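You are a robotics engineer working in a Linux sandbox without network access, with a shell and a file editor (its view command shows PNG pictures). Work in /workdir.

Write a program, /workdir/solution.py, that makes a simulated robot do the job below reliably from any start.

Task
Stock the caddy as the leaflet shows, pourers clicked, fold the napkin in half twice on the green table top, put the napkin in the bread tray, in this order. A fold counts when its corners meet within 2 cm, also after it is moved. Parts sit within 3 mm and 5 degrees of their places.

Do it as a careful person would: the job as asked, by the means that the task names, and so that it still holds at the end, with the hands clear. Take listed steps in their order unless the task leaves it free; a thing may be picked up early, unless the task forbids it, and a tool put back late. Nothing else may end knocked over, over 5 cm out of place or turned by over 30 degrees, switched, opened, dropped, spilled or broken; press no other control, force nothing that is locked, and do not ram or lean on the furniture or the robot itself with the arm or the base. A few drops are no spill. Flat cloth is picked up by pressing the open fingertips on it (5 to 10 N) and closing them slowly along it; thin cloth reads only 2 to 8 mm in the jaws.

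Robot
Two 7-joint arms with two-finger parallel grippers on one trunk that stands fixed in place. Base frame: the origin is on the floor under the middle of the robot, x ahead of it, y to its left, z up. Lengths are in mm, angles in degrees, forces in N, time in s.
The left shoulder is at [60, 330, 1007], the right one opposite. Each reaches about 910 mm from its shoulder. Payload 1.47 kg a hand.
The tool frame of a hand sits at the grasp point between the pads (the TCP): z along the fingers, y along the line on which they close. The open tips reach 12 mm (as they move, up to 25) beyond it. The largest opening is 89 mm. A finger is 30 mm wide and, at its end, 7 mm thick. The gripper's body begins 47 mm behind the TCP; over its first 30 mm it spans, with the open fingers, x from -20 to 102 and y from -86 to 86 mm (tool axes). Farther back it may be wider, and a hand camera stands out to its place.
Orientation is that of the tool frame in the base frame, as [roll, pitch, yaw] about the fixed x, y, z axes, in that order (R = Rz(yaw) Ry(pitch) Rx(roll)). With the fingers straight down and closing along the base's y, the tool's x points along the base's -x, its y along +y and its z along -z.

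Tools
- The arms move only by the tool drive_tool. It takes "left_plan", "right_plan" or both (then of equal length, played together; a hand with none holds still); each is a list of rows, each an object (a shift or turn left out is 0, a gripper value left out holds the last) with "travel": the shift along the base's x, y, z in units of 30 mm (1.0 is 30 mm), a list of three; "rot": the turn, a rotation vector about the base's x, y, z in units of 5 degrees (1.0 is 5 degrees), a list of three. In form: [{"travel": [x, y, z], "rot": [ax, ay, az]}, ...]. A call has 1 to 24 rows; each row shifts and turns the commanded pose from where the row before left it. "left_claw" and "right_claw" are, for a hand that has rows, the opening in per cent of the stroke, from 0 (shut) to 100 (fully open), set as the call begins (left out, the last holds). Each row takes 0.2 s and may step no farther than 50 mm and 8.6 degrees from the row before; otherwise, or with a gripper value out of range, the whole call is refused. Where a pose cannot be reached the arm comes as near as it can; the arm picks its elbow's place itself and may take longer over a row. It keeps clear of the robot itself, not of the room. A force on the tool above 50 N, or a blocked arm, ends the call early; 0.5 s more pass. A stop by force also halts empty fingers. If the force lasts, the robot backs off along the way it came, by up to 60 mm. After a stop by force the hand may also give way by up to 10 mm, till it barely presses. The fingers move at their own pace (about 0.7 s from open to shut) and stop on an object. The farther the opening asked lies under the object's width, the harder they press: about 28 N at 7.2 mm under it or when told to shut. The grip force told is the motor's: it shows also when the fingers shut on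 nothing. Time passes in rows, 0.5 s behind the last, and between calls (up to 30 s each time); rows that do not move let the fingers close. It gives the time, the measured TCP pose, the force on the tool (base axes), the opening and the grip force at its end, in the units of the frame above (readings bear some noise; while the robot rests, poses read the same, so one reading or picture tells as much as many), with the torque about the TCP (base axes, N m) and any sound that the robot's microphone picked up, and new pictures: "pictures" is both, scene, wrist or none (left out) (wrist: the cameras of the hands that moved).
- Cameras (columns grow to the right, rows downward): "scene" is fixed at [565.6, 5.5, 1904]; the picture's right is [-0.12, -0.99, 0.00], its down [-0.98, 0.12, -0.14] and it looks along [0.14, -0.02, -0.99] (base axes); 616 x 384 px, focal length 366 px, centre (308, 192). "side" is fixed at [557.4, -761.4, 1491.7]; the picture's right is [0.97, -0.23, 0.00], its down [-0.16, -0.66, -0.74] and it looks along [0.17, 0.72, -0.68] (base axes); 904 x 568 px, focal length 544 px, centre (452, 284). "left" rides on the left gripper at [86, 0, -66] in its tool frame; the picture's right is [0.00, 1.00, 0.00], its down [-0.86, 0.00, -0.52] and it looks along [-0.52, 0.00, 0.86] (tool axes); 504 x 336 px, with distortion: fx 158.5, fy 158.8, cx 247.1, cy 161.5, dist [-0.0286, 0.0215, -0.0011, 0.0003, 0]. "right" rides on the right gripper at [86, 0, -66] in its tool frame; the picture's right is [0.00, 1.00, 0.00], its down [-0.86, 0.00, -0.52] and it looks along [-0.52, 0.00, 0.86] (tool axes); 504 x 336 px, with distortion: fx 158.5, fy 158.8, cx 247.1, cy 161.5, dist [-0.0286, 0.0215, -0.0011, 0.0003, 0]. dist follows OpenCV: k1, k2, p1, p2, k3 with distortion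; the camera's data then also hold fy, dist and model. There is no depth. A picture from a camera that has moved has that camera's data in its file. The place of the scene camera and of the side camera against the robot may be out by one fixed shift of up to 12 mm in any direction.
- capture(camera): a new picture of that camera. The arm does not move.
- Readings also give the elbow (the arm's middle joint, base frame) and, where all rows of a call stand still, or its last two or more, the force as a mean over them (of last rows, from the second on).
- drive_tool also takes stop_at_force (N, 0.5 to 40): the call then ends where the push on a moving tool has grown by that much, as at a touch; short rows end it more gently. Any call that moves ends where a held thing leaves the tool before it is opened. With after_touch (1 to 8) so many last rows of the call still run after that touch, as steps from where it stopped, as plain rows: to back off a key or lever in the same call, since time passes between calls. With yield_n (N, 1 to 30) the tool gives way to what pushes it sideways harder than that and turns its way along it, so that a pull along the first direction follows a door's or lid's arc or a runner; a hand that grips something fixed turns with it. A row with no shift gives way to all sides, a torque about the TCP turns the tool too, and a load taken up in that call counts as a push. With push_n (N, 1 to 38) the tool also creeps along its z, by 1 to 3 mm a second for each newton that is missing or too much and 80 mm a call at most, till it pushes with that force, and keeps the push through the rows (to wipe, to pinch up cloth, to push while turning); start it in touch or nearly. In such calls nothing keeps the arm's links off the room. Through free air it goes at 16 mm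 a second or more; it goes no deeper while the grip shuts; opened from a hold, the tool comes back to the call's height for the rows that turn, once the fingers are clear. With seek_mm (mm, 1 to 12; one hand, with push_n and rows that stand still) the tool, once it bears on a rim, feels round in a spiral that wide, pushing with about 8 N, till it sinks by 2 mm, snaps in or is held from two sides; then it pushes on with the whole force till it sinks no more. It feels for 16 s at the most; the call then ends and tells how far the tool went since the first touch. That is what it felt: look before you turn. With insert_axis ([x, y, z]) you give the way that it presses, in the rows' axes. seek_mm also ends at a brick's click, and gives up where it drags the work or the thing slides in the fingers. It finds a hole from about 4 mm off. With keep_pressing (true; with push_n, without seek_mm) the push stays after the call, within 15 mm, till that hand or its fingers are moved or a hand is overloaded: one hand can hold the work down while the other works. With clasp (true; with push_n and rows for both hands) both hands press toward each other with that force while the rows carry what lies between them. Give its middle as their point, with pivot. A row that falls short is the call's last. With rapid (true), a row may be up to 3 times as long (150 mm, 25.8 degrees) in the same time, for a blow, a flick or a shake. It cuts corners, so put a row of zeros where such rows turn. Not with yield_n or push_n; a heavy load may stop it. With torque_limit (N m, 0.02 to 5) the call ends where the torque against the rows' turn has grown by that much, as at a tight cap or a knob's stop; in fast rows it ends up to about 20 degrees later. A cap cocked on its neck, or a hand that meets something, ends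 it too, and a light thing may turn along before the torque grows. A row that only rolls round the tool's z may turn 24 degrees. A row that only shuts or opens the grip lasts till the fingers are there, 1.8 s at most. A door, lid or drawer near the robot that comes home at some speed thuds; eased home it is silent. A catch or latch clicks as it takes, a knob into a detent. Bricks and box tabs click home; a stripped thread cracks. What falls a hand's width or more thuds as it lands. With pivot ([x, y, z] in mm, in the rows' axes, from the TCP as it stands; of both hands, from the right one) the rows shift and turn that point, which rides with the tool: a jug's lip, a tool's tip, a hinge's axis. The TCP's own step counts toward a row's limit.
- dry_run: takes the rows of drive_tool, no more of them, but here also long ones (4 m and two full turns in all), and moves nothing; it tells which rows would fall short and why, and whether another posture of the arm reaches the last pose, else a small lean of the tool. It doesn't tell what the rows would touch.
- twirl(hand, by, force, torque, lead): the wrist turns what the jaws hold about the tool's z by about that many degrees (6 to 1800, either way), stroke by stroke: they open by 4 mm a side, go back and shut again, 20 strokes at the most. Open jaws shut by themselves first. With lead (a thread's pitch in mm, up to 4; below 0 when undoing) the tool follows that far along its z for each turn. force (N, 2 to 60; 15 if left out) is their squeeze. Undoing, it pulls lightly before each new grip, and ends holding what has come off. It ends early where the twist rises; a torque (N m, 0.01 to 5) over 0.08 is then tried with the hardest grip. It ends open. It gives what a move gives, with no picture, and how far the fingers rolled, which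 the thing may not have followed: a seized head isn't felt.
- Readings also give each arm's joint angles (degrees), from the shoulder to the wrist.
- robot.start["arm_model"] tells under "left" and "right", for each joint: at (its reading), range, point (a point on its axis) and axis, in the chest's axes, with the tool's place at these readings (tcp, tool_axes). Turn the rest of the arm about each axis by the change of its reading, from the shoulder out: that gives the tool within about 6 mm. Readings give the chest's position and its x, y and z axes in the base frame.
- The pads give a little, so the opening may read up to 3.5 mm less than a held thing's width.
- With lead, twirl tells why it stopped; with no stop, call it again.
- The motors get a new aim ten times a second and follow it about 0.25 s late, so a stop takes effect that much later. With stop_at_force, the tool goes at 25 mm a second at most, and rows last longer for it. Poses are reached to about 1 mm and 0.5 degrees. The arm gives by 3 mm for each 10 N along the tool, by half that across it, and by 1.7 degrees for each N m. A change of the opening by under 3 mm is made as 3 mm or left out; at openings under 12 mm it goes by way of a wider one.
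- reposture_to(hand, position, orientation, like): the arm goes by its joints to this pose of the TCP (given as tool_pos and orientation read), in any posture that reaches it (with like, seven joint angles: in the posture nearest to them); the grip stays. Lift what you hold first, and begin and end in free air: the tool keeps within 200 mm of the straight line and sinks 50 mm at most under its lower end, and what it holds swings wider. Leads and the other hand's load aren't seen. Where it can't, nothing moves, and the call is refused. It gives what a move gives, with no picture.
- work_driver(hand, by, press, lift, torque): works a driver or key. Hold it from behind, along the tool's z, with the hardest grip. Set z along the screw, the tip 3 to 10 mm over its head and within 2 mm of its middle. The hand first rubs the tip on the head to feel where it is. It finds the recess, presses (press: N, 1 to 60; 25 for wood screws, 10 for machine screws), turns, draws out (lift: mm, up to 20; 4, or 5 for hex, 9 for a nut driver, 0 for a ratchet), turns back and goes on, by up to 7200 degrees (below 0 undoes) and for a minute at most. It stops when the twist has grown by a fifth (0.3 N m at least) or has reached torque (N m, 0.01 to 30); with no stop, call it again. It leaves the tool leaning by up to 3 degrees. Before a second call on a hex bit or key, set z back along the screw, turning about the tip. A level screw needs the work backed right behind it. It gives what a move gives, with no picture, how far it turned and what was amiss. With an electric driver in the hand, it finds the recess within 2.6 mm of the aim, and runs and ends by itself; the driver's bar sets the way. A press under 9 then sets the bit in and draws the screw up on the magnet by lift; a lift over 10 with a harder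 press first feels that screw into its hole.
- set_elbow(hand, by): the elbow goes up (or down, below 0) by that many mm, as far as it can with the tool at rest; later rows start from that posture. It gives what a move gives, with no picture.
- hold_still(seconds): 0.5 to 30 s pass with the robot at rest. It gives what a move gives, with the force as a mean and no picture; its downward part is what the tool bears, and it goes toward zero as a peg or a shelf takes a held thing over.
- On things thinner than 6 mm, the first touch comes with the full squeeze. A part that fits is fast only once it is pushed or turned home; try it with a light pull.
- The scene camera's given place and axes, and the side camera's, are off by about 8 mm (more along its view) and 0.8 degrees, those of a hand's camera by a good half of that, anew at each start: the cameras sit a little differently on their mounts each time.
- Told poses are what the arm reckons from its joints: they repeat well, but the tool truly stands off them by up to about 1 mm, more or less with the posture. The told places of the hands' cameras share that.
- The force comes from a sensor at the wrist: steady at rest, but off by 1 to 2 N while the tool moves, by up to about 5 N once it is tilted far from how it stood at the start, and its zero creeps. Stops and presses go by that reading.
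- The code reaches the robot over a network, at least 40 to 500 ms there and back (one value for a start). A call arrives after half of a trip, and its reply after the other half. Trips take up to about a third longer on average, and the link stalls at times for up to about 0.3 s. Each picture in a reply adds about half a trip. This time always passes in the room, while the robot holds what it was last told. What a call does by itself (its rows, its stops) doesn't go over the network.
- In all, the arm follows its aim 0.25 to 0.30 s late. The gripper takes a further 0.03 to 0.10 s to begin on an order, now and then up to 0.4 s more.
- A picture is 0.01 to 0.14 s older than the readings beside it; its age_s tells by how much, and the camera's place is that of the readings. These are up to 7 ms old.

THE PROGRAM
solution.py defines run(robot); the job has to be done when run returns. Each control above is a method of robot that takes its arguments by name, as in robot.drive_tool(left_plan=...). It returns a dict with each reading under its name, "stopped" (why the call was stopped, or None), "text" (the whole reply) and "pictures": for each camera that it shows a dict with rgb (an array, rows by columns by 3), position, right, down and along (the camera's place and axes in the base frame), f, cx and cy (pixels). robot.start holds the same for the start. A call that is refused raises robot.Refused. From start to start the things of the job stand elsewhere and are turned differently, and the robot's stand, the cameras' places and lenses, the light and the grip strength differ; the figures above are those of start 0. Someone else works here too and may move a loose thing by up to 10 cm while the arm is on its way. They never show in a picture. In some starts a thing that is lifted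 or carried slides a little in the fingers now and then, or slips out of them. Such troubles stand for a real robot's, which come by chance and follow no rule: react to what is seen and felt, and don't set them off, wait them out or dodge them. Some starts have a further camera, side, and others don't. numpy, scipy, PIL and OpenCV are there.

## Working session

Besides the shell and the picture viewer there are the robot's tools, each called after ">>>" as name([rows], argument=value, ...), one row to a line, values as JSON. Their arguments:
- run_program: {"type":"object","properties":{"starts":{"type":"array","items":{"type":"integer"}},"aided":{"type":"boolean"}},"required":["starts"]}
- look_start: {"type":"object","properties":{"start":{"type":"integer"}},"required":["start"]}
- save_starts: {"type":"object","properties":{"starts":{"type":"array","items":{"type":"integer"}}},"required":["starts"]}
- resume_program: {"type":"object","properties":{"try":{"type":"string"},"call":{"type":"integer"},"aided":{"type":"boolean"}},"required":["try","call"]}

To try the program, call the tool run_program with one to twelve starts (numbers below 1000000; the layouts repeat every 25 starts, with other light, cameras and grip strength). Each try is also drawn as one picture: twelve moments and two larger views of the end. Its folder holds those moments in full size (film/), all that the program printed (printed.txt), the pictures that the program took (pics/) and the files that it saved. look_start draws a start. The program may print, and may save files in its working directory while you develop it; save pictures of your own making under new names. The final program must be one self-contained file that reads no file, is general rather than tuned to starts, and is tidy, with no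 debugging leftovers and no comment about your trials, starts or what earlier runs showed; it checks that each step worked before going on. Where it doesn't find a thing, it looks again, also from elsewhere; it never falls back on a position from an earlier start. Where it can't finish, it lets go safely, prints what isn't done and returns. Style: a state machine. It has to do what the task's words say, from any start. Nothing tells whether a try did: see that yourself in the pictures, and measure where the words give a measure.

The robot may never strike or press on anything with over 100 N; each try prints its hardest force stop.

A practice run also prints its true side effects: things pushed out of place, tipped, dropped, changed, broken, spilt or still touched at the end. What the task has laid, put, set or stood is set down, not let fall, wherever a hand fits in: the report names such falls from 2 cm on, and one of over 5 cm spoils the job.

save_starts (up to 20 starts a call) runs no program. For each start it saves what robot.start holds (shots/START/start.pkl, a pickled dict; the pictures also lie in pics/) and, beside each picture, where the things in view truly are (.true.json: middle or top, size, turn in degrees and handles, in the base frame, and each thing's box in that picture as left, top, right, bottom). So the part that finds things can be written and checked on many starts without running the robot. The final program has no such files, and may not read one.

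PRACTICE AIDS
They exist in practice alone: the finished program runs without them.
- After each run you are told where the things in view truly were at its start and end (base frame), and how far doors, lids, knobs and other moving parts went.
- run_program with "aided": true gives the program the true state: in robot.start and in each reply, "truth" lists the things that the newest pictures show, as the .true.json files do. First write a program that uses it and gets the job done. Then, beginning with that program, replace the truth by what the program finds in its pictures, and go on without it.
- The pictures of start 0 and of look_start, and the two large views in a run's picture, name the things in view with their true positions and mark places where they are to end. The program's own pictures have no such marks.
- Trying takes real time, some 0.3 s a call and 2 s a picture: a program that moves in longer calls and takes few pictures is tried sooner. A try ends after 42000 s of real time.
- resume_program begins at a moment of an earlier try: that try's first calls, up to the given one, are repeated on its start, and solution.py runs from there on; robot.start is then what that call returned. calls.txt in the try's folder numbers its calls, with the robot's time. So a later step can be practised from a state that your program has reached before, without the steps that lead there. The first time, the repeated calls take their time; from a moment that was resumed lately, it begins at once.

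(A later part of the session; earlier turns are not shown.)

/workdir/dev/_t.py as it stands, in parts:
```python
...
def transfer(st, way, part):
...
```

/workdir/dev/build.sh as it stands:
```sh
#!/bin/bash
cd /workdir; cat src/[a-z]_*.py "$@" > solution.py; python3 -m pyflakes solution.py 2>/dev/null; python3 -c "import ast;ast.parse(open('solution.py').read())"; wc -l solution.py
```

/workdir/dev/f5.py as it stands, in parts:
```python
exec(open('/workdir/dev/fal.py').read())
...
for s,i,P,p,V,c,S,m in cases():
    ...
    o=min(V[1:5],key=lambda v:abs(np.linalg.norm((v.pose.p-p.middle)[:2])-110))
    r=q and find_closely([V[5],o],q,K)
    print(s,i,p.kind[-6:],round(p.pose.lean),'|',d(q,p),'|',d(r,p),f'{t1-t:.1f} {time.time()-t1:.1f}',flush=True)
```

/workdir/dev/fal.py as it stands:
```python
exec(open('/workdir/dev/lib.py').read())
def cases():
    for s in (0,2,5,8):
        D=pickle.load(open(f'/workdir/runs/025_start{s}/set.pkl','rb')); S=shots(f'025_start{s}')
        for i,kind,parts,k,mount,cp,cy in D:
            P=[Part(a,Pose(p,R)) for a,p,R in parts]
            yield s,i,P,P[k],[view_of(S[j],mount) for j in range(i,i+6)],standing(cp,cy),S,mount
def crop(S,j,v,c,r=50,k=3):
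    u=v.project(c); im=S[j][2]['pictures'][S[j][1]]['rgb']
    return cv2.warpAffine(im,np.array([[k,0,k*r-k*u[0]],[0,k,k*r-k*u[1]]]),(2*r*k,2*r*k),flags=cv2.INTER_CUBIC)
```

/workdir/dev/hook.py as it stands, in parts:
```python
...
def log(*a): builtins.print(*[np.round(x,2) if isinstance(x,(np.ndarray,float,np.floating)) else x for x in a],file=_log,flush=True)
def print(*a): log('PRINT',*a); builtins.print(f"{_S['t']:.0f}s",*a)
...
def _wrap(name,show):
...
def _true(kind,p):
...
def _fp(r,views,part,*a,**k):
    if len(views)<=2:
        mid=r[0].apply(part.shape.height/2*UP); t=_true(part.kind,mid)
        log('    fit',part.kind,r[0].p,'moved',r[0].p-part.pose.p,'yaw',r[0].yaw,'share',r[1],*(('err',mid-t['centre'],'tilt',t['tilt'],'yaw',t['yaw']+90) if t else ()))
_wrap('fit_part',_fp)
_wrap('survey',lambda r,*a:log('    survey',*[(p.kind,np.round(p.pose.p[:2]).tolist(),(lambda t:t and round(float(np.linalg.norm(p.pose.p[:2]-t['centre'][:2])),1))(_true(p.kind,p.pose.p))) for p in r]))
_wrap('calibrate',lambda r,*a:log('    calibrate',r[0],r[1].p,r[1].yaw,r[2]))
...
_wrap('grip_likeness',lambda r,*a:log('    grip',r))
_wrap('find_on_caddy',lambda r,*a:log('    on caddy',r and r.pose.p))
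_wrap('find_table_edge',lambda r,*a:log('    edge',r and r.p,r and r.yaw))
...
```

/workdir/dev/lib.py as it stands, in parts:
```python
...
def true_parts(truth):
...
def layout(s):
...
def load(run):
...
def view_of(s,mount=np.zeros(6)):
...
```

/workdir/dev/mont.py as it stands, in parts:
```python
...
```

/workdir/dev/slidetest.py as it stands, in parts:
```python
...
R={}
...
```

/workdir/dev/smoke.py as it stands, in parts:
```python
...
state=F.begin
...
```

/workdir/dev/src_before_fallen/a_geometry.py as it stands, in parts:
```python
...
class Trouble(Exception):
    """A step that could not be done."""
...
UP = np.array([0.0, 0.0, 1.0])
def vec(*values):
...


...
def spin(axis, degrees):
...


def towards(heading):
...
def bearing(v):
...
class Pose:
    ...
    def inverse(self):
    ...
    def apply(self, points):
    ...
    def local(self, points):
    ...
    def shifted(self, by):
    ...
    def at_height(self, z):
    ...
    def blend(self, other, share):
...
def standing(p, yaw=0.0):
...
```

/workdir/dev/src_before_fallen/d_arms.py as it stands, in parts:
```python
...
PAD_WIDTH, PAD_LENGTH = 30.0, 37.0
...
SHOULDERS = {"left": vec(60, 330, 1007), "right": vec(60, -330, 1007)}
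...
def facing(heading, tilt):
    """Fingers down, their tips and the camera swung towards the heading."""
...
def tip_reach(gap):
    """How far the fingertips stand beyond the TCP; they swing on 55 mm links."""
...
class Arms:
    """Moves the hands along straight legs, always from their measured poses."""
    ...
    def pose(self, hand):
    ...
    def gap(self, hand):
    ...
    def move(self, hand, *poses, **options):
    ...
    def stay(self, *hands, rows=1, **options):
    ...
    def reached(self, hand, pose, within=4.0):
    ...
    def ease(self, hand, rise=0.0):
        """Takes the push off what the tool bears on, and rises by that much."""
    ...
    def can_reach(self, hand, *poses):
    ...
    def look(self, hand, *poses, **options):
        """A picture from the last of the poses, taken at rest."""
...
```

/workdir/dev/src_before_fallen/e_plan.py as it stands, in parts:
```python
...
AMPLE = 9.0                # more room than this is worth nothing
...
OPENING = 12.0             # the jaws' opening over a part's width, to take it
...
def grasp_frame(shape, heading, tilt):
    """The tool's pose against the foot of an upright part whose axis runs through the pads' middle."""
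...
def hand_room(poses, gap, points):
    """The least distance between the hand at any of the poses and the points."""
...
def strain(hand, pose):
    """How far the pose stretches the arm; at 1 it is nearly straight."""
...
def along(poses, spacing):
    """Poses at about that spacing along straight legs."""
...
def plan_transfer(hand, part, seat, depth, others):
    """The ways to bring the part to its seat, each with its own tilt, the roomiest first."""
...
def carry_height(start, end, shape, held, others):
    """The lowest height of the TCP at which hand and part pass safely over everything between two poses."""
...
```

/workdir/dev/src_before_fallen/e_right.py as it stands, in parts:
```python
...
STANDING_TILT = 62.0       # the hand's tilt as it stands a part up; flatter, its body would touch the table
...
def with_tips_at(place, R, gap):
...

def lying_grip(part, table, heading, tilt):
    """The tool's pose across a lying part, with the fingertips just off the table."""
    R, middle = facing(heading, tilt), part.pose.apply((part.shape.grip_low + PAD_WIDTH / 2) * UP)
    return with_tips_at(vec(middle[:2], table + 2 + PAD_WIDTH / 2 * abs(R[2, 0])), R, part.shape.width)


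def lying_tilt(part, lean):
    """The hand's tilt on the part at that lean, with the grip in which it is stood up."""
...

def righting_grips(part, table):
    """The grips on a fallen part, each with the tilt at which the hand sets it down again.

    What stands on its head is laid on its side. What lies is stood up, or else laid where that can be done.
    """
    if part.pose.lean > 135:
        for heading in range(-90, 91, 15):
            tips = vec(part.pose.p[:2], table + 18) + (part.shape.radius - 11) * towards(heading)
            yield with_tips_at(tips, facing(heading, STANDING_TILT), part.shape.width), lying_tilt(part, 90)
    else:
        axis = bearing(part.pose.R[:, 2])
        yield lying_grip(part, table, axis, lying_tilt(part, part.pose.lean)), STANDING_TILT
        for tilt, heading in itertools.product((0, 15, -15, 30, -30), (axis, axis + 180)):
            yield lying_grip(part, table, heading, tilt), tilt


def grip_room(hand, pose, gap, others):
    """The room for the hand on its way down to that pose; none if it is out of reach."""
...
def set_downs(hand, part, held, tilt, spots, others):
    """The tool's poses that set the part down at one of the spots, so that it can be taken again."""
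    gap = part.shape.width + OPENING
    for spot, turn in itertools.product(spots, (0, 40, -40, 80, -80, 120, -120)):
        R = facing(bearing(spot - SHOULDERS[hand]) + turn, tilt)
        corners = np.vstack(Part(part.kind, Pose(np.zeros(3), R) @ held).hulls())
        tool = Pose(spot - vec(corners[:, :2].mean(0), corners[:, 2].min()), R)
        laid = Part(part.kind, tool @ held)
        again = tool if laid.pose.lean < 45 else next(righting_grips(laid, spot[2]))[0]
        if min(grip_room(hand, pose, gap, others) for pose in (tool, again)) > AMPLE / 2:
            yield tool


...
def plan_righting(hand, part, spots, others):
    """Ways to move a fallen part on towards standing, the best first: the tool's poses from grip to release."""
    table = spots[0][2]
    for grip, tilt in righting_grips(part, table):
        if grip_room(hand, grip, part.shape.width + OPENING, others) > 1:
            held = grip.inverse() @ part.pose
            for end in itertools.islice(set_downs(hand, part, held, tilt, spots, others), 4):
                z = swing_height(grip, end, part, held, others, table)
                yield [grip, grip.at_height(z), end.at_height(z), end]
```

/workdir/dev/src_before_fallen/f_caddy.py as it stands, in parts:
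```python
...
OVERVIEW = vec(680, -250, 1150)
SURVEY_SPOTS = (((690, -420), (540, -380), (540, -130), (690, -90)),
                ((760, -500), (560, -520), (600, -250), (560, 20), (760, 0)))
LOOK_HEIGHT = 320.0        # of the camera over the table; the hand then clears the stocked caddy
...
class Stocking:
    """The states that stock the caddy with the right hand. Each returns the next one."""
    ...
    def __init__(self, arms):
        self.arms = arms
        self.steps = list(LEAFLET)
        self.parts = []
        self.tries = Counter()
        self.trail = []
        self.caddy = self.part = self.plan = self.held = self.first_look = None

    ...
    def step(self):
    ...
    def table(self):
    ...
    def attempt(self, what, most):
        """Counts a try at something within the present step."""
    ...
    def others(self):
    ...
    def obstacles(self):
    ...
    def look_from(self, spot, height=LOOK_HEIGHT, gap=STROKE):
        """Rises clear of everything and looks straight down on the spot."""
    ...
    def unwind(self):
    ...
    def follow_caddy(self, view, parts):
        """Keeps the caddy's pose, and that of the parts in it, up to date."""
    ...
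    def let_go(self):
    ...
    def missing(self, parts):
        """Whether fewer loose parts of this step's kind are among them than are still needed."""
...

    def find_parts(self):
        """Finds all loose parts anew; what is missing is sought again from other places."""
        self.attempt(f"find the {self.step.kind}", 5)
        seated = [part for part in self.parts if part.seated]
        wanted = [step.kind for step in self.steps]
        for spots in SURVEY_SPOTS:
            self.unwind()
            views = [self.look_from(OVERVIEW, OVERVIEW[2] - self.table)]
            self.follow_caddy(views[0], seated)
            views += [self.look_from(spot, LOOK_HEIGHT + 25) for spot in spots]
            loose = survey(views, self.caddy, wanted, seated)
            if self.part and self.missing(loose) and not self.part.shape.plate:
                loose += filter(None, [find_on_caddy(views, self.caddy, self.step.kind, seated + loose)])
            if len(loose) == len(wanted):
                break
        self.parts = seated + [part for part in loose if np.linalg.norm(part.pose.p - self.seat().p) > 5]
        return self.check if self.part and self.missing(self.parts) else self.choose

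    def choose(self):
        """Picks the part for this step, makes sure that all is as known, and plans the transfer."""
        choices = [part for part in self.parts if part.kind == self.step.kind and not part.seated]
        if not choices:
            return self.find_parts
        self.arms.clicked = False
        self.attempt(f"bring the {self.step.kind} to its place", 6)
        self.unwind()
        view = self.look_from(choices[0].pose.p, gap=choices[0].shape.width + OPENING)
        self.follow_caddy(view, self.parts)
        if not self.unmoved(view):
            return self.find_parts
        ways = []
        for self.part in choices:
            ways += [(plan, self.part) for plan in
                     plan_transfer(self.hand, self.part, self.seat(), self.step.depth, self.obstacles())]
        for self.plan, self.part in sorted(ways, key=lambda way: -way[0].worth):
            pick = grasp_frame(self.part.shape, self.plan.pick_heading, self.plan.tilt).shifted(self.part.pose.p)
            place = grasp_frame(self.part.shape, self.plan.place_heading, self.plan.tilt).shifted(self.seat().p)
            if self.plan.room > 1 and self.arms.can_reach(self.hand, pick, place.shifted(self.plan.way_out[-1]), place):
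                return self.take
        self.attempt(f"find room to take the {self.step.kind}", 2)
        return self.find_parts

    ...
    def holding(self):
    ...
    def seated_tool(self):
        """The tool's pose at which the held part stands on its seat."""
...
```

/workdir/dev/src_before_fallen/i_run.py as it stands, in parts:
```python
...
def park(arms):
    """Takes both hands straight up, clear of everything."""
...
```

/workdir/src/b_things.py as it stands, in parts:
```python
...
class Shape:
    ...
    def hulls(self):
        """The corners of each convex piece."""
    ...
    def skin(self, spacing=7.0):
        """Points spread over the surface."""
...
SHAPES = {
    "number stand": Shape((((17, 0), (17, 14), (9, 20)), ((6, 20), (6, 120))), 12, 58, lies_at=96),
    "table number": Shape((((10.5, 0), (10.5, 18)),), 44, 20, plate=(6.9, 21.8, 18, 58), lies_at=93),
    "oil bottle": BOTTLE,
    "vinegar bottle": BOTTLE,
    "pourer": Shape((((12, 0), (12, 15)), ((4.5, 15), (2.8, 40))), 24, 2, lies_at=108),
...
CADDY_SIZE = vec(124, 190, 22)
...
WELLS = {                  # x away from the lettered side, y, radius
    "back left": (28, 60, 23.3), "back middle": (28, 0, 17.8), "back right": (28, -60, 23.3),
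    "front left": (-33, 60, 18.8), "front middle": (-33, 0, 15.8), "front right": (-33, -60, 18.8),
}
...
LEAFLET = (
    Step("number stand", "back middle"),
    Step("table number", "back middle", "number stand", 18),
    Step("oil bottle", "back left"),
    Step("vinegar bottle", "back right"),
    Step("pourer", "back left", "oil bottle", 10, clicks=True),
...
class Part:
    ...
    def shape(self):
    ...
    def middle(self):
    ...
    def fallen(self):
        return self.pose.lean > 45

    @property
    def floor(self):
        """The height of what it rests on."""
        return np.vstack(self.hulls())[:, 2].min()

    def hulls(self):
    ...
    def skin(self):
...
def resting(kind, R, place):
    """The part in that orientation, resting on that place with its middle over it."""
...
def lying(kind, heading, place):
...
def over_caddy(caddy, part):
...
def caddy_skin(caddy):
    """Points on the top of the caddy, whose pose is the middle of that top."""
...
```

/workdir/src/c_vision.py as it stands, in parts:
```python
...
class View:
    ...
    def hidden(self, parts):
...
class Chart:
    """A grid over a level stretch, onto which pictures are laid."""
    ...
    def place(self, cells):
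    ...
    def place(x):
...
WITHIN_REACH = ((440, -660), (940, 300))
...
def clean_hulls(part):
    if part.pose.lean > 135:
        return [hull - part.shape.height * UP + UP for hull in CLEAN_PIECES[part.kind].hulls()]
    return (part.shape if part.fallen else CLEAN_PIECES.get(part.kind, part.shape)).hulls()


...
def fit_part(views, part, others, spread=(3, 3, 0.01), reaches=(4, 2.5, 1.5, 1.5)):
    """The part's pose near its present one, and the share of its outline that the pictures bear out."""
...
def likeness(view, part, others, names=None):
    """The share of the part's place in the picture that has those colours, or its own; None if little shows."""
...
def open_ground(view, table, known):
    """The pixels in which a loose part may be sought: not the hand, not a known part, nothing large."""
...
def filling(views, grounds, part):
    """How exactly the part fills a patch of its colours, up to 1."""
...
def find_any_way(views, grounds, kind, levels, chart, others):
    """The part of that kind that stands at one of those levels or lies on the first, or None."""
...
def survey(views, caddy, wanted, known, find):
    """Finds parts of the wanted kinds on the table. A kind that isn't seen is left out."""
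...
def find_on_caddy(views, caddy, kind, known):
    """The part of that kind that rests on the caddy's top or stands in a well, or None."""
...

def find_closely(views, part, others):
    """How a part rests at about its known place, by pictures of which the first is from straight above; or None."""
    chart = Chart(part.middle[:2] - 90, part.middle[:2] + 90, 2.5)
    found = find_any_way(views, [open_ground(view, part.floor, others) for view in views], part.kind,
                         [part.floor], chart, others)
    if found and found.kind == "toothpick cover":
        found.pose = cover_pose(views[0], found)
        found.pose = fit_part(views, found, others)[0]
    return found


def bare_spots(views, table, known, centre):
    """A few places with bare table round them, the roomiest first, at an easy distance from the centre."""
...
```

```bash
cd /workdir; grep -c "Stocking.find_parts" runs/0{17,19,20}_*/log.txt | grep -v ":1$" | tr '\n' ' '; cat > dev/f7.py <<'E'
exec(open('/workdir/dev/lib.py').read())
import re
def merit(V,G,q,K): return fit_part(V,q,K)[1]+filling(V,G,q)
def surveys(run):
    S=pickle.load(open(run+'/explore.pkl','rb')); L=open(run+'/log.txt').read()
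    c=re.findall(r'calibrate \[(.*?)\] \[(.*?)\] (\S+)',L)[0]
    mount=np.array(c[0].split(),float); caddy=standing(np.array(c[1].split(),float),float(c[2]))
    for m in re.finditer(r'Stocking.find_parts.*?shot (\d+)',L,re.S):
        i=int(m.group(1)); T={}
        for j in range(i,i+5):
            for t in S[j][2]['truth']:
                if t['name'] in SHAPES and 'centre' in t: T[t['name'],tuple(t['centre'])]=t
        P=true_parts(T.values())
        for p in P: p.pose.p[2]+=caddy.p[2]-762
        yield i,[view_of(S[j],mount) for j in range(i,i+5)],P,caddy,list(T.values())
if __name__=='__main__':
  for run in sorted(glob.glob('/workdir/runs/020_*')+glob.glob('/workdir/runs/019_*'))[int(sys.argv[1])::2]:
    for n,(i,V,P,c,T) in enumerate(surveys(run)):
        if n==0 and run[-1] not in '15': continue
        out=[]; G=[open_ground(v,c.p[2]-22,P) for v in V]; H=[~v.hidden(P) for v in V]
        for kind in ('number stand','salt shaker','pepper shaker','toothpick cover','pourer','vinegar bottle','table number'):
            F=survey(V,c,[kind],P,find_any_way); q=kind!='table number' and find_on_caddy(V,c,kind,P)
            if F: out.append((kind,'T',round(F[0].pose.lean),np.round(F[0].middle).tolist(),round(merit(V,G,F[0],P),2)))
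            if q: out.append((kind,'C',round(q.pose.lean),np.round(q.middle).tolist(),round(merit(V,H,q,P),2)))
        print(run[-7:],i,len(P),out,flush=True)
E
(timeout 560 python3 dev/f7.py 0 > /tmp/a.txt &  timeout 560 python3 dev/f7.py 1 > /tmp/b.txt; wait); cat /tmp/a.txt /tmp/b.txt | sed 's/np.float64//g'
```

```text
runs/017_start51/log.txt:8 runs/017_start52/log.txt:7 runs/017_start55/log.txt:0 runs/017_start59/log.txt:4 runs/019_start55/log.txt:0 runs/019_start63/log.txt:0 runs/019_start64/log.txt:0 runs/019_start65/log.txt:0 runs/019_start66/log.txt:0 runs/019_start67/log.txt:0 runs/019_start68/log.txt:0 runs/019_start69/log.txt:0 runs/019_start71/log.txt:0 runs/019_start72/log.txt:0 runs/019_start73/log.txt:0 runs/019_start74/log.txt:0 runs/020_start76/log.txt:3 runs/020_start85/log.txt:2 runs/020_start86/log.txt:2 start75 8 10 []
start81 8 10 []
start85 8 10 []
start85 64 10 []
start76 48 10 []
start76 55 10 []
start86 59 10 []
```

```bash
cd /workdir; cat > dev/f8.py <<'E'
exec(open('/workdir/dev/fal.py').read())
for s,i,P,p,V,c,S,m in cases():
    if (s,i) not in [(8,110),(8,117),(8,124),(2,75),(8,89)]: continue
    K=[q for q in P if q is not p]; others=np.vstack([q.skin() for q in K]+[caddy_skin(c)]); table=c.p[2]-22
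    spots=bare_spots(V[:5],table,P,SHOULDERS['right']); print(s,i,p.kind,np.round(p.middle),round(bearing(p.pose.R[:,2])),np.round(spots)[:,:2].tolist())
    for g,tilt in list(righting_grips(p,table))[:2]:
        held=g.inverse()@p.pose
        print('  grip room',round(grip_room('right',g,p.shape.width+OPENING,others),1),'strain',round(strain('right',g),2),'tilt',tilt,'downs',len(list(set_downs('right',p,held,tilt,spots,others))))
E
python3 dev/f8.py; grep -n -A12 "TRUE toothpick cover" runs/025_start8/log.txt | grep -E "short|TRUE" | cut -c1-220 | head -30
```

```text
2 75 salt shaker [ 619. -478.  758.] -170 [[668.0, -318.0], [614.0, -318.0], [608.0, -156.0], [686.0, -270.0], [626.0, -108.0]]
  grip room 1.0 strain 0.65 tilt 62.0 downs 4
  grip room -10.6 strain 0.81 tilt 0 downs 7
8 89 pourer [ 600. -100.  749.] 87 [[680.0, -372.0], [632.0, -552.0], [602.0, -474.0], [722.0, -402.0], [632.0, -288.0]]
  grip room 0.0 strain 1.01 tilt 62.0 downs 2
  grip room 20.0 strain 0.82 tilt 0 downs 0
8 110 toothpick cover [ 631. -552.  758.] -107 [[680.0, -372.0], [602.0, -474.0], [632.0, -288.0], [626.0, -108.0], [530.0, 12.0]]
  grip room -2.4 strain 0.88 tilt 62.0 downs 4
  grip room -6.3 strain 0.86 tilt 0 downs 7
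8 117 toothpick cover [ 625. -109.  758.] 161 [[680.0, -372.0], [632.0, -552.0], [602.0, -474.0], [632.0, -288.0]]
  grip room 4.7 strain 0.77 tilt 62.0 downs 0
  grip room 2.0 strain 0.85 tilt 0 downs 2
8 124 toothpick cover [ 633. -552.  758.] 19 [[680.0, -372.0], [602.0, -474.0], [722.0, -402.0], [632.0, -288.0], [626.0, -108.0]]
  grip room 5.2 strain 0.96 tilt 62.0 downs 0
  grip room 12.0 strain 0.87 tilt 0 downs 3
474:TRUE toothpick cover ([631.0, -552.0, 758.0], 90, 163.0, [734.0, 782.0]) belief [ 632.   -552.    758.98] -106.97 86.0
503:TRUE toothpick cover ([625.0, -109.0, 758.0], 90, 71.0, [734.0, 782.0]) belief [ 626.   -108.    757.87] 161.42 90.0
533:TRUE toothpick cover ([633.0, -552.0, 758.0], 90, -71.0, [734.0, 782.0]) belief [ 632.   -552.    757.87] 18.79 90.0
```

```bash
cd /workdir; cat > dev/f8.py <<'E'
exec(open('/workdir/dev/fal.py').read())
for s,i,P,p,V,c,S,m in cases():
    if (s,i) not in [(8,117)]: continue
    K=[q for q in P if q is not p]; others=np.vstack([q.skin() for q in K]+[caddy_skin(c)]); table=c.p[2]-22
    print([(q.kind[:6],np.round(q.middle[:2]).tolist()) for q in K])
    spots=bare_spots(V[:5],table,P,SHOULDERS['right'])
    g,tilt=next(righting_grips(p,table)); held=g.inverse()@p.pose
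    for spot in spots:
        o=[]
        for turn in (0,40,-40,80,-80,120,-120):
            R=facing(bearing(spot-SHOULDERS['right'])+turn,tilt); part=resting(p.kind,R@held.R,spot); tool=part.pose@held.inverse()
            o.append(f"{turn}:{hand_room([tool.shifted(z*UP) for z in (0,15,40,80)],48,others):.0f}/{strain('right',tool):.2f}")
        print(spot,*o)
E
python3 dev/f8.py
```

```text
[('oil bo', [703.0, -127.0]), ('vinega', [696.0, -297.0]), ('toothp', [657.0, -488.0]), ('table ', [619.0, -337.0]), ('salt s', [630.0, -229.0]), ('pepper', [573.0, -526.0]), ('number', [623.0, -413.0]), ('pourer', [574.0, -115.0]), ('pourer', [628.0, -158.0])]
[ 680.   -372.    739.87] 0:-14/0.56 40:-14/0.63 -40:-14/0.63 80:-15/0.90 -80:-18/0.90 120:3/1.18 -120:-17/1.18
[ 632.   -552.    739.87] 0:-14/0.55 40:-13/0.62 -40:-13/0.62 80:1/0.89 -80:-22/0.89 120:10/1.17 -120:-14/1.17
[ 602.   -474.    739.87] 0:-3/0.48 40:-15/0.54 -40:-7/0.54 80:-14/0.82 -80:-14/0.82 120:-14/1.09 -120:-14/1.09
[ 632.   -288.    739.87] 0:-3/0.50 40:-15/0.56 -40:-12/0.56 80:-38/0.84 -80:-14/0.84 120:-15/1.11 -120:-22/1.11
```

```bash
cd /workdir; cat > dev/f9.py <<'E'
exec(open('/workdir/dev/lib.py').read())
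import random
rnd=random.Random(int(sys.argv[1])); H='right'; caddy=standing((810,-225,762)); res=Counter()
def spots_for(P):
    chart=Chart(*WITHIN_REACH,6.0); g=chart.grid
    free=(g[...,0]>497)&(g[...,1]>-588)&~((g[...,0]>556)&(g[...,0]<905)&(g[...,1]>-73))&~((abs(g[...,0]-810)<66)&(abs(g[...,1]+225)<99))
    for p in P:
        for q in p.skin()[::3]: free&=np.linalg.norm(g-q[:2],axis=2)>6
    class V:
        def hidden(s,k): return np.zeros(free.shape,bool)
        def colour(s,n): return np.float32(free)
    Chart.lay=lambda s,v,im,z: np.float32(im)
    return bare_spots([V()],740,P,SHOULDERS[H])
t0=time.time()
while time.time()-t0<float(sys.argv[2]):
    L=rnd.randrange(25); k=rnd.randrange(10); loose=true_parts(layout(L)); seated=[]
    if len(loose)!=10: continue
    for n,st in enumerate(LEAFLET[:k+1]):
        p=next(p for p in loose if p.kind==st.kind); loose.remove(p)
        mouth=caddy.apply(vec(WELLS[st.well][:2],0))
        for q in seated:
            if q.kind==st.onto: mouth=q.top
        seat=standing(mouth-st.depth*UP)
        if n<k: seated.append(Part(st.kind,seat,True))
    K=loose+seated; others=np.vstack([q.skin() for q in K]+[caddy_skin(caddy)])
    while True:
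        u=rnd.random(); place=vec(p.pose.p[:2]*(1-u)+seat.p[:2]*u+[rnd.gauss(0,60),rnd.gauss(0,60)],740)
        part=lying(p.kind,rnd.uniform(0,360),place) if 'cover' not in p.kind or rnd.random()<.6 else resting(p.kind,spin('y',180),place)
        sk=part.skin()
        if place[0]>510 and place[1]>-575 and not (np.abs(caddy.local(sk)[:,:2])<CADDY_SIZE[:2]/2+1).all(1).any() and cKDTree(others).query(sk)[0].min()>4: break
    log=[]; out='loop'; start=(np.round(place[:2]).tolist(),round(bearing(part.pose.R[:,2])))
    for n in range(5):
        if not part.fallen:
            pl=plan_transfer(H,part,seat,st.depth,others); out='ok%d'%n if pl and max(x.room for x in pl)>1 else 'noroom'; break
        sp=spots_for(K+[part]); way=next(plan_righting(H,part,sp,others),None) if sp else None
        if not way: out='noway%d'%n; break
        pose=way[-1]@way[0].inverse()@part.pose; mid=vec(Part(p.kind,pose).middle[:2],740)
        part=Part(p.kind,standing(mid,pose.yaw)) if pose.lean<45 else lying(p.kind,bearing(pose.R[:,2]),mid)
    res[out]+=1
    if out[:2]!='ok': print(L,p.kind,start,out,np.round(part.middle[:2]),flush=True)
print(res)
E
(python3 dev/f9.py 0 200 > /tmp/a.txt &  python3 dev/f9.py 1 200 > /tmp/b.txt; wait); cat /tmp/a.txt /tmp/b.txt | tail -70
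```

```text
2 vinegar bottle ([905.0, -324.0], 81) noway0 [ 905. -324.]
24 number stand ([734.0, -151.0], 74) noway0 [ 734. -151.]
24 oil bottle ([609.0, -86.0], 157) noway0 [609. -86.]
20 oil bottle ([691.0, -268.0], -164) noway0 [ 691. -268.]
16 oil bottle ([759.0, -46.0], 97) noway0 [759. -46.]
5 toothpick cover ([688.0, -191.0], 0) noway0 [ 688. -191.]
20 oil bottle ([860.0, -54.0], -79) noway0 [860. -54.]
7 vinegar bottle ([848.0, -402.0], 126) noway0 [ 848. -402.]
2 pourer ([910.0, -55.0], -52) noway0 [910. -55.]
16 salt shaker ([632.0, -177.0], -151) noway0 [ 632. -177.]
18 table number ([837.0, -376.0], 133) noway0 [ 837. -376.]
7 pepper shaker ([814.0, -439.0], -115) noway0 [ 814. -439.]
3 pourer ([890.0, -193.0], -143) noway0 [ 890. -193.]
4 number stand ([851.0, -114.0], -18) noway0 [ 851. -114.]
19 number stand ([941.0, -233.0], -123) noway0 [ 941. -233.]
18 number stand ([636.0, -291.0], -135) noway0 [ 636. -291.]
10 table number ([959.0, -211.0], 138) noway0 [ 959. -211.]
5 toothpick pot ([743.0, -347.0], 170) noway0 [ 743. -347.]
15 number stand ([686.0, -254.0], 60) noway0 [ 686. -254.]
8 vinegar bottle ([708.0, -237.0], 103) noway0 [ 708. -237.]
24 toothpick cover ([734.0, -339.0], -28) noway0 [ 734. -339.]
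8 number stand ([870.0, -335.0], -127) noway0 [ 870. -335.]
18 salt shaker ([731.0, -44.0], -77) noway0 [731. -44.]
7 vinegar bottle ([779.0, -404.0], -103) noway0 [ 779. -404.]
3 pepper shaker ([752.0, -353.0], 155) noway0 [ 752. -353.]
18 salt shaker ([710.0, -167.0], 13) noway0 [ 710. -167.]
7 pourer ([697.0, -351.0], -17) noway0 [ 697. -351.]
13 number stand ([933.0, -180.0], 83) noway0 [ 933. -180.]
14 pourer ([635.0, -166.0], 88) noway0 [ 635. -166.]
7 pourer ([654.0, -334.0], 63) noway0 [ 654. -334.]
9 number stand ([646.0, -197.0], 159) noway0 [ 646. -197.]
3 number stand ([886.0, -134.0], -70) noway0 [ 886. -134.]
11 oil bottle ([752.0, -3.0], -43) noway0 [752.  -3.]
4 table number ([638.0, -340.0], 134) noway0 [ 638. -340.]
4 oil bottle ([822.0, -17.0], 132) noway0 [822. -17.]
12 table number ([769.0, -391.0], 30) noway0 [ 769. -391.]
2 vinegar bottle ([677.0, -245.0], 106) noway0 [ 677. -245.]
19 number stand ([927.0, -259.0], -116) noway0 [ 927. -259.]
21 table number ([596.0, -361.0], 12) noway0 [ 596. -361.]
0 pourer ([892.0, -153.0], 86) noway0 [ 892. -153.]
22 salt shaker ([863.0, 12.0], -72) noway0 [863.  12.]
23 toothpick pot ([727.0, -288.0], -67) noway0 [ 727. -288.]
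3 toothpick cover ([662.0, -203.0], 29) noway0 [ 662. -203.]
9 number stand ([655.0, -199.0], 155) noway0 [ 655. -199.]
24 pourer ([798.0, -380.0], -93) noway0 [ 798. -380.]
12 pourer ([888.0, -109.0], -106) noway0 [ 888. -109.]
11 table number ([940.0, -242.0], -160) noway0 [ 940. -242.]
17 oil bottle ([799.0, -68.0], -112) noway0 [799. -68.]
0 vinegar bottle ([697.0, -364.0], -36) noway0 [ 697. -364.]
17 number stand ([975.0, -278.0], 77) noway0 [ 975. -278.]
9 pourer ([722.0, -142.0], -103) noway0 [ 722. -142.]
14 vinegar bottle ([849.0, -391.0], -88) noway0 [ 849. -391.]
3 oil bottle ([722.0, 9.0], 110) noway0 [722.   9.]
14 number stand ([898.0, -113.0], -68) noway0 [ 898. -113.]
5 pourer ([865.0, -383.0], 51) noway0 [ 865. -383.]
5 pourer ([572.0, -179.0], -81) noway0 [ 572. -179.]
22 vinegar bottle ([802.0, -441.0], 55) noway0 [ 802. -441.]
19 table number ([679.0, -417.0], -66) noway0 [ 679. -417.]
4 salt shaker ([682.0, -30.0], 122) noway0 [682. -30.]
10 number stand ([937.0, -222.0], -156) noway0 [ 937. -222.]
17 table number ([715.0, -246.0], -129) noway0 [ 715. -246.]
20 vinegar bottle ([891.0, -369.0], 138) noway0 [ 891. -369.]
7 oil bottle ([740.0, -71.0], 91) noway0 [740. -71.]
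5 toothpick cover ([575.0, -250.0], -48) noway0 [ 575. -250.]
0 pourer ([740.0, -115.0], -178) noway0 [ 740. -115.]
13 salt shaker ([842.0, -39.0], 178) noway0 [842. -39.]
16 table number ([714.0, -307.0], -107) noway0 [ 714. -307.]
13 number stand ([634.0, -152.0], 146) noway0 [ 634. -152.]
15 toothpick cover ([712.0, -243.0], -72) noway0 [ 712. -243.]
Counter({'ok2': 101, 'ok1': 81, 'noway0': 75})
```

```bash
cd /workdir; python3 - <<'E'
C='src/e_right.py'; s=open(C).read()
def sub(a,b,n=1):
    global s
    assert s.count(a)==n,(a,s.count(a)); s=s.replace(a,b)
sub('''def lying_grip(part, table, heading, tilt):
    """The tool's pose across a lying part, with the fingertips just off the table."""
    R, middle = facing(heading, tilt), part.pose.apply((part.shape.grip_low + PAD_WIDTH / 2) * UP)
    return with_tips_at(vec(middle[:2], table + 2 + PAD_WIDTH / 2 * abs(R[2, 0])), R, part.shape.width)
''','''def lying_grip(part, heading, tilt, aside=0.0):
    """The tool's pose across a lying part, with the fingertips just off the table; aside is along the part."""
    R, middle = facing(heading, tilt), part.pose.apply((part.shape.grip_low + PAD_WIDTH / 2 + aside) * UP)
    return with_tips_at(vec(middle[:2], part.floor + 2 + PAD_WIDTH / 2 * abs(R[2, 0])), R, part.shape.width)
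''')
sub('def righting_grips(part, table):','def righting_grips(part):')
sub('vec(part.pose.p[:2], table + 18)','vec(part.pose.p[:2], part.floor + 18)')
sub('''        yield lying_grip(part, table, axis, lying_tilt(part, part.pose.lean)), STANDING_TILT
        for tilt, heading in itertools.product((0, 15, -15, 30, -30), (axis, axis + 180)):
            yield lying_grip(part, table, heading, tilt), tilt
''','''        yield lying_grip(part, axis, lying_tilt(part, part.pose.lean)), STANDING_TILT
        for aside, tilt, turn in itertools.product((0, -0.2, 0.2), (0, 15, -15, 30, -30, 45, 60), (0, 180, 15, -15, 165, 195)):
            yield lying_grip(part, axis + turn, tilt, aside * part.shape.height), tilt
''')
sub('next(righting_grips(laid, spot[2]))','next(righting_grips(laid))')
sub('''        corners = np.vstack(Part(part.kind, Pose(np.zeros(3), R) @ held).hulls())
        tool = Pose(spot - vec(corners[:, :2].mean(0), corners[:, 2].min()), R)
        laid = Part(part.kind, tool @ held)
        again = tool if laid.pose.lean < 45 else next(righting_grips(laid))[0]
''','''        laid = resting(part.kind, R @ held.R, spot)
        tool = laid.pose @ held.inverse()
        again = next(righting_grips(laid))[0] if laid.fallen else tool
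''')
sub('''    table = spots[0][2]
    for grip, tilt in righting_grips(part, table):
        if grip_room(hand, grip, part.shape.width + OPENING, others) > 1:
''','''    table, everything = spots[0][2], np.vstack([others, part.skin()])
    for grip, tilt in righting_grips(part):
        if grip_room(hand, grip, part.shape.width + OPENING, everything) > 1:
''')
open(C,'w').write(s)
E
(python3 dev/f9.py 0 150 > /tmp/a.txt &  python3 dev/f9.py 1 150 > /tmp/b.txt; wait); cat /tmp/a.txt /tmp/b.txt | grep Counter; cat /tmp/a.txt | cut -d'[' -f1,2 | tr '\n' ';' | cut -c1-2500
```

```text
Counter({'ok2': 84, 'ok1': 47, 'noway0': 18})
Counter({'ok2': 78, 'ok1': 56, 'noway0': 17})
2 vinegar bottle ([935.0, -195.0], -45) noway0 ;20 pourer ([595.0, -342.0], -133) noway0 ;23 toothpick cover ([659.0, -199.0], 63) noway0 ;22 toothpick cover ([633.0, -151.0], 0) noway0 ;16 number stand ([943.0, -220.0], -93) noway0 ;24 toothpick cover ([728.0, -256.0], 0) noway0 ;10 pourer ([806.0, -97.0], -65) noway0 ;3 toothpick cover ([654.0, -243.0], 0) noway0 ;8 pourer ([795.0, -64.0], 104) noway0 ;16 pourer ([745.0, -53.0], 103) noway0 ;9 oil bottle ([715.0, -166.0], -89) noway0 ;7 number stand ([731.0, -146.0], -87) noway0 ;10 number stand ([902.0, -274.0], -102) noway0 ;22 toothpick pot ([729.0, -293.0], 94) noway0 ;10 number stand ([924.0, -208.0], 70) noway0 ;13 number stand ([872.0, -118.0], -26) noway0 ;17 oil bottle ([924.0, -170.0], 110) noway0 ;6 toothpick pot ([919.0, -190.0], 10) noway0 ;Counter({'ok2': 84, 'ok1': 47, 'noway0': 18});
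```

```bash
cd /workdir; cat > src/e_right.py <<'E'
# ---------------------------------------------------------------- planning how to right a fallen part

STANDING_TILT = 62.0       # the hand's tilt as it stands a part up; flatter, its body would touch the table
TURN_LEFT = 15.0           # a part as tall as it is wide is let go with that lean, and settles by itself


def with_tips_at(place, R, gap):
    return Pose(place - R[:, 2] * tip_reach(gap), R)


def lying_grip(part, heading, tilt, aside=0.0):
    """The tool's pose across a lying part, with the fingertips just off the table; aside is along the part."""
    R, middle = facing(heading, tilt), part.pose.apply((part.shape.grip_low + PAD_WIDTH / 2 + aside) * UP)
    return with_tips_at(vec(middle[:2], part.floor + 2 + PAD_WIDTH / 2 * abs(R[2, 0])), R, part.shape.width)


def lying_tilt(shape, lean):
    """The hand's tilt on a part that lies at that lean, with the grip in which it is stood up."""
    return STANDING_TILT - lean + TURN_LEFT * 2 * shape.pieces[0][0][0] / shape.height


def turning_grips(part):
    """The grips that stand a lying part up or lay an inverted one down, each with the hand's tilt at the end."""
    shape = part.shape
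    if part.inverted:
        for heading in (0, 25, -25, 50, -50, 75, -75):
            tips = vec(part.middle[:2], part.floor + 18) + (shape.radius - 11) * towards(heading)
            yield with_tips_at(tips, facing(heading, STANDING_TILT), shape.width), lying_tilt(shape, 90)
    else:
        yield lying_grip(part, bearing(part.pose.R[:, 2]), lying_tilt(shape, part.pose.lean)), STANDING_TILT


def moving_grips(part):
    """The same for grips that only bring a fallen part to where there is room to turn it."""
    shape = part.shape
    if part.inverted:
        for tilt, heading in itertools.product((0, 25, 45), range(-90, 91, 15)):
            yield grasp_frame(shape, heading, tilt).shifted(vec(part.middle[:2], part.floor)), tilt
    else:
        for aside, tilt, turn in itertools.product((0, -0.2, 0.2), (0, 15, -15, 30, -30, 45, 60), (0, 180, 15, -15, 165, 195)):
            yield lying_grip(part, bearing(part.pose.R[:, 2]) + turn, tilt, aside * shape.height), tilt


def grip_room(hand, pose, shape, others):
    """The room for the open hand on its way down to that pose; none if it is out of reach."""
    if strain(hand, pose) > 0.98:
        return 0.0
    return hand_room([pose.shifted(z * UP) for z in (0, 15, 40, 80)], shape.width + OPENING, others)


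def set_downs(hand, part, held, tilt, spots, others):
    """The tool's poses that set the part down at one of the spots, so that it can be taken again."""
    def roomy(pose):
        return grip_room(hand, pose, part.shape, others) > AMPLE / 2

    for spot, turn in itertools.product(spots, (0, 30, -30, 60, -60, 90, -90, 120, -120)):
        put = resting(part.kind, facing(bearing(spot - SHOULDERS[hand]) + turn, tilt) @ held.R, spot)
        tool = put.pose @ held.inverse()
        if roomy(tool) and (not put.fallen or any(roomy(grip) for grip, _ in turning_grips(put))):
            yield tool


def swing_height(start, end, part, held, others):
    """The lowest height of the TCP at which the hand can turn the part over between two poses."""
    tree, skin = cKDTree(others), held.apply(part.shape.skin())
    for z in np.arange(max(start.p[2], end.p[2]) + 15, part.floor + 330, 15):
        poses = along([start.at_height(z), end.at_height(z)], 15)
        load = np.vstack([pose.apply(skin) for pose in poses])
        if min(hand_room(poses, part.shape.width, others), tree.query(load)[0].min(), load[:, 2].min() - part.floor) > AMPLE:
            break
    return z


def plan_righting(hand, part, spots, others):
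    """Ways to move a fallen part on towards standing, the best first: the tool's poses from grip to release."""
    everything = np.vstack([others, part.skin()])
    for grip, tilt in itertools.chain(turning_grips(part), moving_grips(part)):
        if grip_room(hand, grip, part.shape, everything) > 1:
            held = grip.inverse() @ part.pose
            for end in itertools.islice(set_downs(hand, part, held, tilt, spots, others), 4):
                z = swing_height(grip, end, part, held, others)
                yield [grip, grip.at_height(z), end.at_height(z), end]


E
python3 - <<'E'
def sub(f,a,b):
    s=open(f).read(); assert s.count(a)==1,(f,a,s.count(a)); open(f,'w').write(s.replace(a,b))
B='src/b_things.py'; C='src/c_vision.py'; F='src/f_caddy.py'
sub(B,'''        return self.pose.lean > 45

''','''        return self.pose.lean > 45

    @property
    def inverted(self):
        return self.pose.lean > 135

''')
sub(C,'    if part.pose.lean > 135:\n','    if part.inverted:\n')
sub(C,'''def find_closely(views, part, others):
    """How a part rests at about its known place, by pictures of which the first is from straight above; or None."""
    chart = Chart(part.middle[:2] - 90, part.middle[:2] + 90, 2.5)
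    found = find_any_way(views, [open_ground(view, part.floor, others) for view in views], part.kind,
                         [part.floor], chart, others)
''','''def still_there(views, part, others):
    pose, share = fit_part(views, part, others)
    return share > 0.45 and np.linalg.norm(pose.p - part.pose.p) < 4


def find_closely(views, caddy, part, others):
    """How a part rests at about its known place, by pictures of which the first is from straight above; or None."""
    grounds = [~view.hidden(others) if over_caddy(caddy, part) else open_ground(view, part.floor, others) for view in views]
    found = find_any_way(views, grounds, part.kind, [part.floor], Chart(part.middle[:2] - 90, part.middle[:2] + 90, 2.5), others)
''')
s=open(F).read(); a=s.index('    def find_parts(self):'); b=s.index('        self.arms.clicked = False\n        self.attempt(f"bring')
s=s[:a]+'''    def find_parts(self):
        """Finds the loose parts that are not known to stand where they did; if need be, from other places too."""
        self.attempt(f"find the {self.step.kind}", 6)
        seated = [part for part in self.parts if part.seated]
        for spots in SURVEY_SPOTS:
            self.unwind()
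            self.views = views = [self.look_from(OVERVIEW, OVERVIEW[2] - self.table)]
            self.follow_caddy(views[0], seated)
            views += [self.look_from(spot, LOOK_HEIGHT + 25) for spot in spots]
            kept = [part for part in self.others() if not part.seated and still_there(views, part, self.parts)]
            wanted = Counter(step.kind for step in self.steps) - Counter(part.kind for part in kept)
            new = survey(views, self.caddy, wanted.elements(), seated + kept, find_any_way if self.parts else find_upright)
            if self.part and self.missing(kept + new) and not self.part.shape.plate:
                new += filter(None, [find_on_caddy(views, self.caddy, self.step.kind, seated + kept + new)])
            if len(new) == wanted.total():
                break
        new = [part for part in new if np.linalg.norm(part.pose.p - self.seat().p) > 5]
        self.unsure = new if self.parts else []
        self.parts = seated + kept + new
        return self.examine

    def examine(self):
        """Looks closely at each part that has come to rest somewhere new, to tell how it stands or lies."""
        for part in self.unsure:
            self.parts.remove(part)
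            views = [self.look_from(part.middle - back * towards(0)) for back in (0, 110)]
            self.parts += filter(None, [find_closely(views, self.caddy, part, self.parts)])
        return self.check if self.part and self.missing(self.parts) else self.choose

    def choose(self):
        """Picks the part for this step, makes sure that all is as known, and plans the transfer."""
        choices = [part for part in self.parts if part.kind == self.step.kind and not part.seated]
        if not choices:
            return self.find_parts
        for part in choices:
            if part.fallen:
                self.part = part
                return self.take_fallen
'''+s[b:]
s=s.replace("        self.trail = []\n        self.caddy = self.part = self.plan","        self.views, self.unsure, self.trail = [], [], []\n        self.caddy = self.part = self.plan")
s=s.rstrip('\n')+'''

    def take_fallen(self):
        """Plans the move that brings a fallen part nearer to standing, and grips the part for it."""
        arms, part, width = self.arms, self.part, self.part.shape.width
        print(f"The {part.kind} has to be stood up.")
        self.attempt(f"stand the {part.kind} up", 7)
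        self.unwind()
        spots = bare_spots(self.views, self.table, self.parts, SHOULDERS[self.hand])
        for grip, *self.trail in itertools.islice(plan_righting(self.hand, part, spots, self.obstacles()), 16):
            above = grip.at_height(max(arms.pose(self.hand).p[2], self.trail[0].p[2]))
            if arms.can_reach(self.hand, above, grip, *self.trail):
                break
        else:
            raise Trouble(f"could not find room to stand the {part.kind} up")
        self.held = grip.inverse() @ part.pose
        view = arms.look(self.hand, above, grip.shifted(60 * UP), gap=width + OPENING)
        pose, share = fit_part([view], part, self.parts)
        if share < 0.25 or (likeness(view, part, self.parts, "green") or 0) > 0.8:
            return self.find_parts
        grip = pose @ self.held.inverse()
        stopped = arms.move(self.hand, grip.shifted(60 * UP), grip.shifted(25 * UP), step=20)
        if stopped or arms.move(self.hand, grip, step=5, stop_at_force=4):
            arms.ease(self.hand, rise=3)
        if arms.reached(self.hand, grip, 9):
            arms.stay(self.hand, gap=0)
        if abs(arms.gap(self.hand) - width) > 4:
            arms.stay(self.hand, gap=width + OPENING)
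            return self.find_parts
        return self.turn_over

    def turn_over(self):
        """Swings the part over to a bare spot and sets it down by feel."""
        arms, (up, over, end) = self.arms, self.trail
        arms.move(self.hand, arms.pose(self.hand).at_height(up.p[2]), over, end.shifted(12 * UP), step=20, turn=6)
        if not self.holding():
            return self.lost
        arms.move(self.hand, arms.pose(self.hand).at_height(end.p[2] - 5), step=4, stop_at_force=3)
        arms.ease(self.hand)
        arms.stay(self.hand, gap=self.part.shape.width + OPENING)
        self.part.pose = resting(self.part.kind, end.R @ self.held.R, vec((arms.pose(self.hand) @ self.held).apply(self.part.shape.height / 2 * UP)[:2], self.table)).pose
        self.unsure = [self.part]
        return self.examine


'''
open(F,'w').write(s)
E
sed -i 's/r=q and find_closely(\[V\[5\],o\],q,K)/r=q and find_closely([V[5],o],c,q,K)/' dev/f5.py
(python3 dev/f9.py 0 120 > /tmp/a.txt &  python3 dev/f9.py 1 120 > /tmp/b.txt; wait); cat /tmp/a.txt /tmp/b.txt | grep Counter; tail -5 src/c_vision.py; head -3 src/d_arms.py; tail -4 src/e_plan.py
```

```text
Counter({'ok2': 74, 'ok1': 36, 'noway0': 15})
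Counter({'ok2': 69, 'ok1': 46, 'noway0': 14})
        spots.append(vec(chart.place(cv2.minMaxLoc(worth)[3]), table))
        worth = worth * (np.linalg.norm(chart.grid - spots[-1][:2], axis=2) > 50)
    return spots


# ---------------------------------------------------------------- the arms

STROKE = 89.0
            break
    return z
```

```bash
cd /workdir; cp dev/_t.py dev/tip_test.py; python3 - <<'E'
F='src/f_caddy.py'; s=open(F).read()
a=s.index('        self.part.pose = resting(self.part.kind'); b=s.index('        self.unsure = [self.part]')
s=s[:a]+'        self.part.pose = end @ self.held\n'+s[b:]
open(F,'w').write(s)
E
cat > dev/_t.py <<'E'

import random
_carry=Stocking.carry; _drop={}
def carry(s):
    n=10-len(s.steps)
    if n in _drop:
        u=_drop.pop(n); arms=s.arms
        start,end=arms.pose(s.hand),s.seated_tool().shifted(s.plan.way_out[1])
        z=carry_height(start,end,s.part.shape,s.held,s.obstacles())
        arms.move(s.hand,start.at_height(z),start.at_height(z).blend(end.at_height(z),u),step=25)
        log('DROP',s.part.kind,u,(arms.pose(s.hand)@s.held).p)
        arms.move(s.hand,start.at_height(z).blend(end.at_height(z),min(1,u+.4)),step=25,gap=s.part.shape.width+5)
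        arms.stay(s.hand,gap=0); s.trail=[arms.pose(s.hand)]
        return s.put_back
    return _carry(s)
Stocking.carry=carry
def run(robot):
    rnd=random.Random(int(robot.start['left_tool_pos'][0]*10))
    k=rnd.randrange(3)
    for n in range(k,10,3): _drop[n]=rnd.uniform(0,.45)
    arms=Arms(robot); st=Stocking(arms); state=st.begin
    try:
        while state: state=state()
        print('stocked')
    except (Trouble,robot.Refused) as t:
        print('Stopped',t); st.let_go()
    park(arms)
E
python3 - <<'E'
H='/workdir/dev/hook.py'; s=open(H).read()
if 'find_closely' not in s:
    s=s.replace("_wrap('find_on_caddy'","""def _fc(r,views,caddy,part,others):
    t=_true(part.kind,part.middle)
    log('    CLOSE',part.kind,'was',part.middle,round(part.pose.lean),'now',*((r.middle,round(r.pose.lean),round(bearing(r.pose.R[:,2]))) if r else (None,)),'true',t and (t['centre'],t['tilt'],t['yaw']))
_wrap('find_closely',_fc)
_wrap('find_on_caddy'""")
    s=s.replace("(p.kind,np.round(p.pose.p[:2]).tolist(),(lambda t:t and round(float(np.linalg.norm(p.pose.p[:2]-t['centre'][:2])),1))","(p.kind,np.round(p.middle[:2]).tolist(),round(p.pose.lean),(lambda t:t and round(float(np.linalg.norm(p.middle[:2]-t['centre'][:2])),1))")
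    s=s.replace("    if len(views)<=2:\n","    if len(views)<=2 and 'examine' not in _S['state']:\n")
    open(H,'w').write(s)
E
dev/build.sh dev/_t.py dev/hook.py; cat dev/smoke.py | head -30; cat dev/dups.py | head; python3 dev/dups.py
```

```text
2089 solution.py
import pickle,numpy as np,os
os.chdir('/tmp')
exec(open('/workdir/solution.py').read())
st=pickle.load(open('/workdir/shots/9/start.pkl','rb'))
class Fake:
    Refused=KeyError
    def __init__(s): s.start=st; s.r={k:v for k,v in st.items()}; s.r['stopped']=None; s.r['text']=''
    def drive_tool(s,**k):
        s.r=dict(s.r)
        for h in('left','right'):
            assert len(k.get(h+'_plan',[]))<=24
            s.r[h+'_ft_force']=[0,0,k.get('push_n',0)]
            for row in k.get(h+'_plan',[]):
                s.r[h+'_tool_pos']=np.round(np.array(s.r[h+'_tool_pos'])+30*np.array(row['travel']),2).tolist()
                s.r[h+'_orientation']=(Rotation.from_rotvec(5*np.array(row.get('rot',[0,0,0])),degrees=True)*Rotation.from_euler('xyz',s.r[h+'_orientation'],degrees=True)).as_euler('xyz',degrees=True).tolist()
            if h+'_claw' in k: s.r[h+'_finger_gap']=max(3.2,k[h+'_claw']*.89)
        return s.r
    def reposture_to(s,hand,position,orientation,like):
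        s.r=dict(s.r); s.r[hand+'_tool_pos']=np.round(position,2).tolist(); s.r[hand+'_orientation']=orientation; s.r[hand+'_joint angles']=like; return s.r
    def capture(s,camera): return {'pictures':{camera:st['pictures']['left']}}
    def dry_run(s,**k): return {'text':''}
CARRY=((1,3),.65)
arms=Arms(Spy(Fake())); S=Stocking(arms); S.caddy=standing((810,-225,762)); F=Folding(arms,S)
find_table_edge=lambda v,z:standing((495,0,z)); find_tray=lambda v,z:standing((760,440,746),20)
def find_cloth(v,e,z,yaw):
    sx,sy=((343,343),(343,162),(162,162))[F.folds]
    c=np.column_stack([CORNERS,np.zeros(4)])*(sx/2,sy/2,0); return Cloth(standing((731,103,z) if F.folds==0 else (650,90,z),yaw) if z<748 else standing((760,440,z),20),c,c)
follow_cloth=lambda v,e,c:c.pose
state=F.begin
while state: state=state()
import ast,collections
t=ast.parse(open('/workdir/solution.py').read().split('# ======== dev hook')[0]); c=collections.Counter()
for n in t.body:
    if isinstance(n,(ast.FunctionDef,ast.ClassDef)): c[n.name]+=1
    elif isinstance(n,ast.Assign):
        for x in ast.walk(n.targets[0]):
            if isinstance(x,ast.Name): c[x.id]+=1
print('dups',[k for k,v in c.items() if v>1])
use=collections.Counter([x.id for x in ast.walk(t) if isinstance(x,ast.Name) and isinstance(x.ctx,ast.Load)]+[x.attr for x in ast.walk(t) if isinstance(x,ast.Attribute)])
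print('unused',[k for k in list(c)+[n.name for n in ast.walk(t) if isinstance(n,ast.FunctionDef)] if not use[k] and not k.startswith('__')])
dups ['Stocking', 'run']
unused []
```

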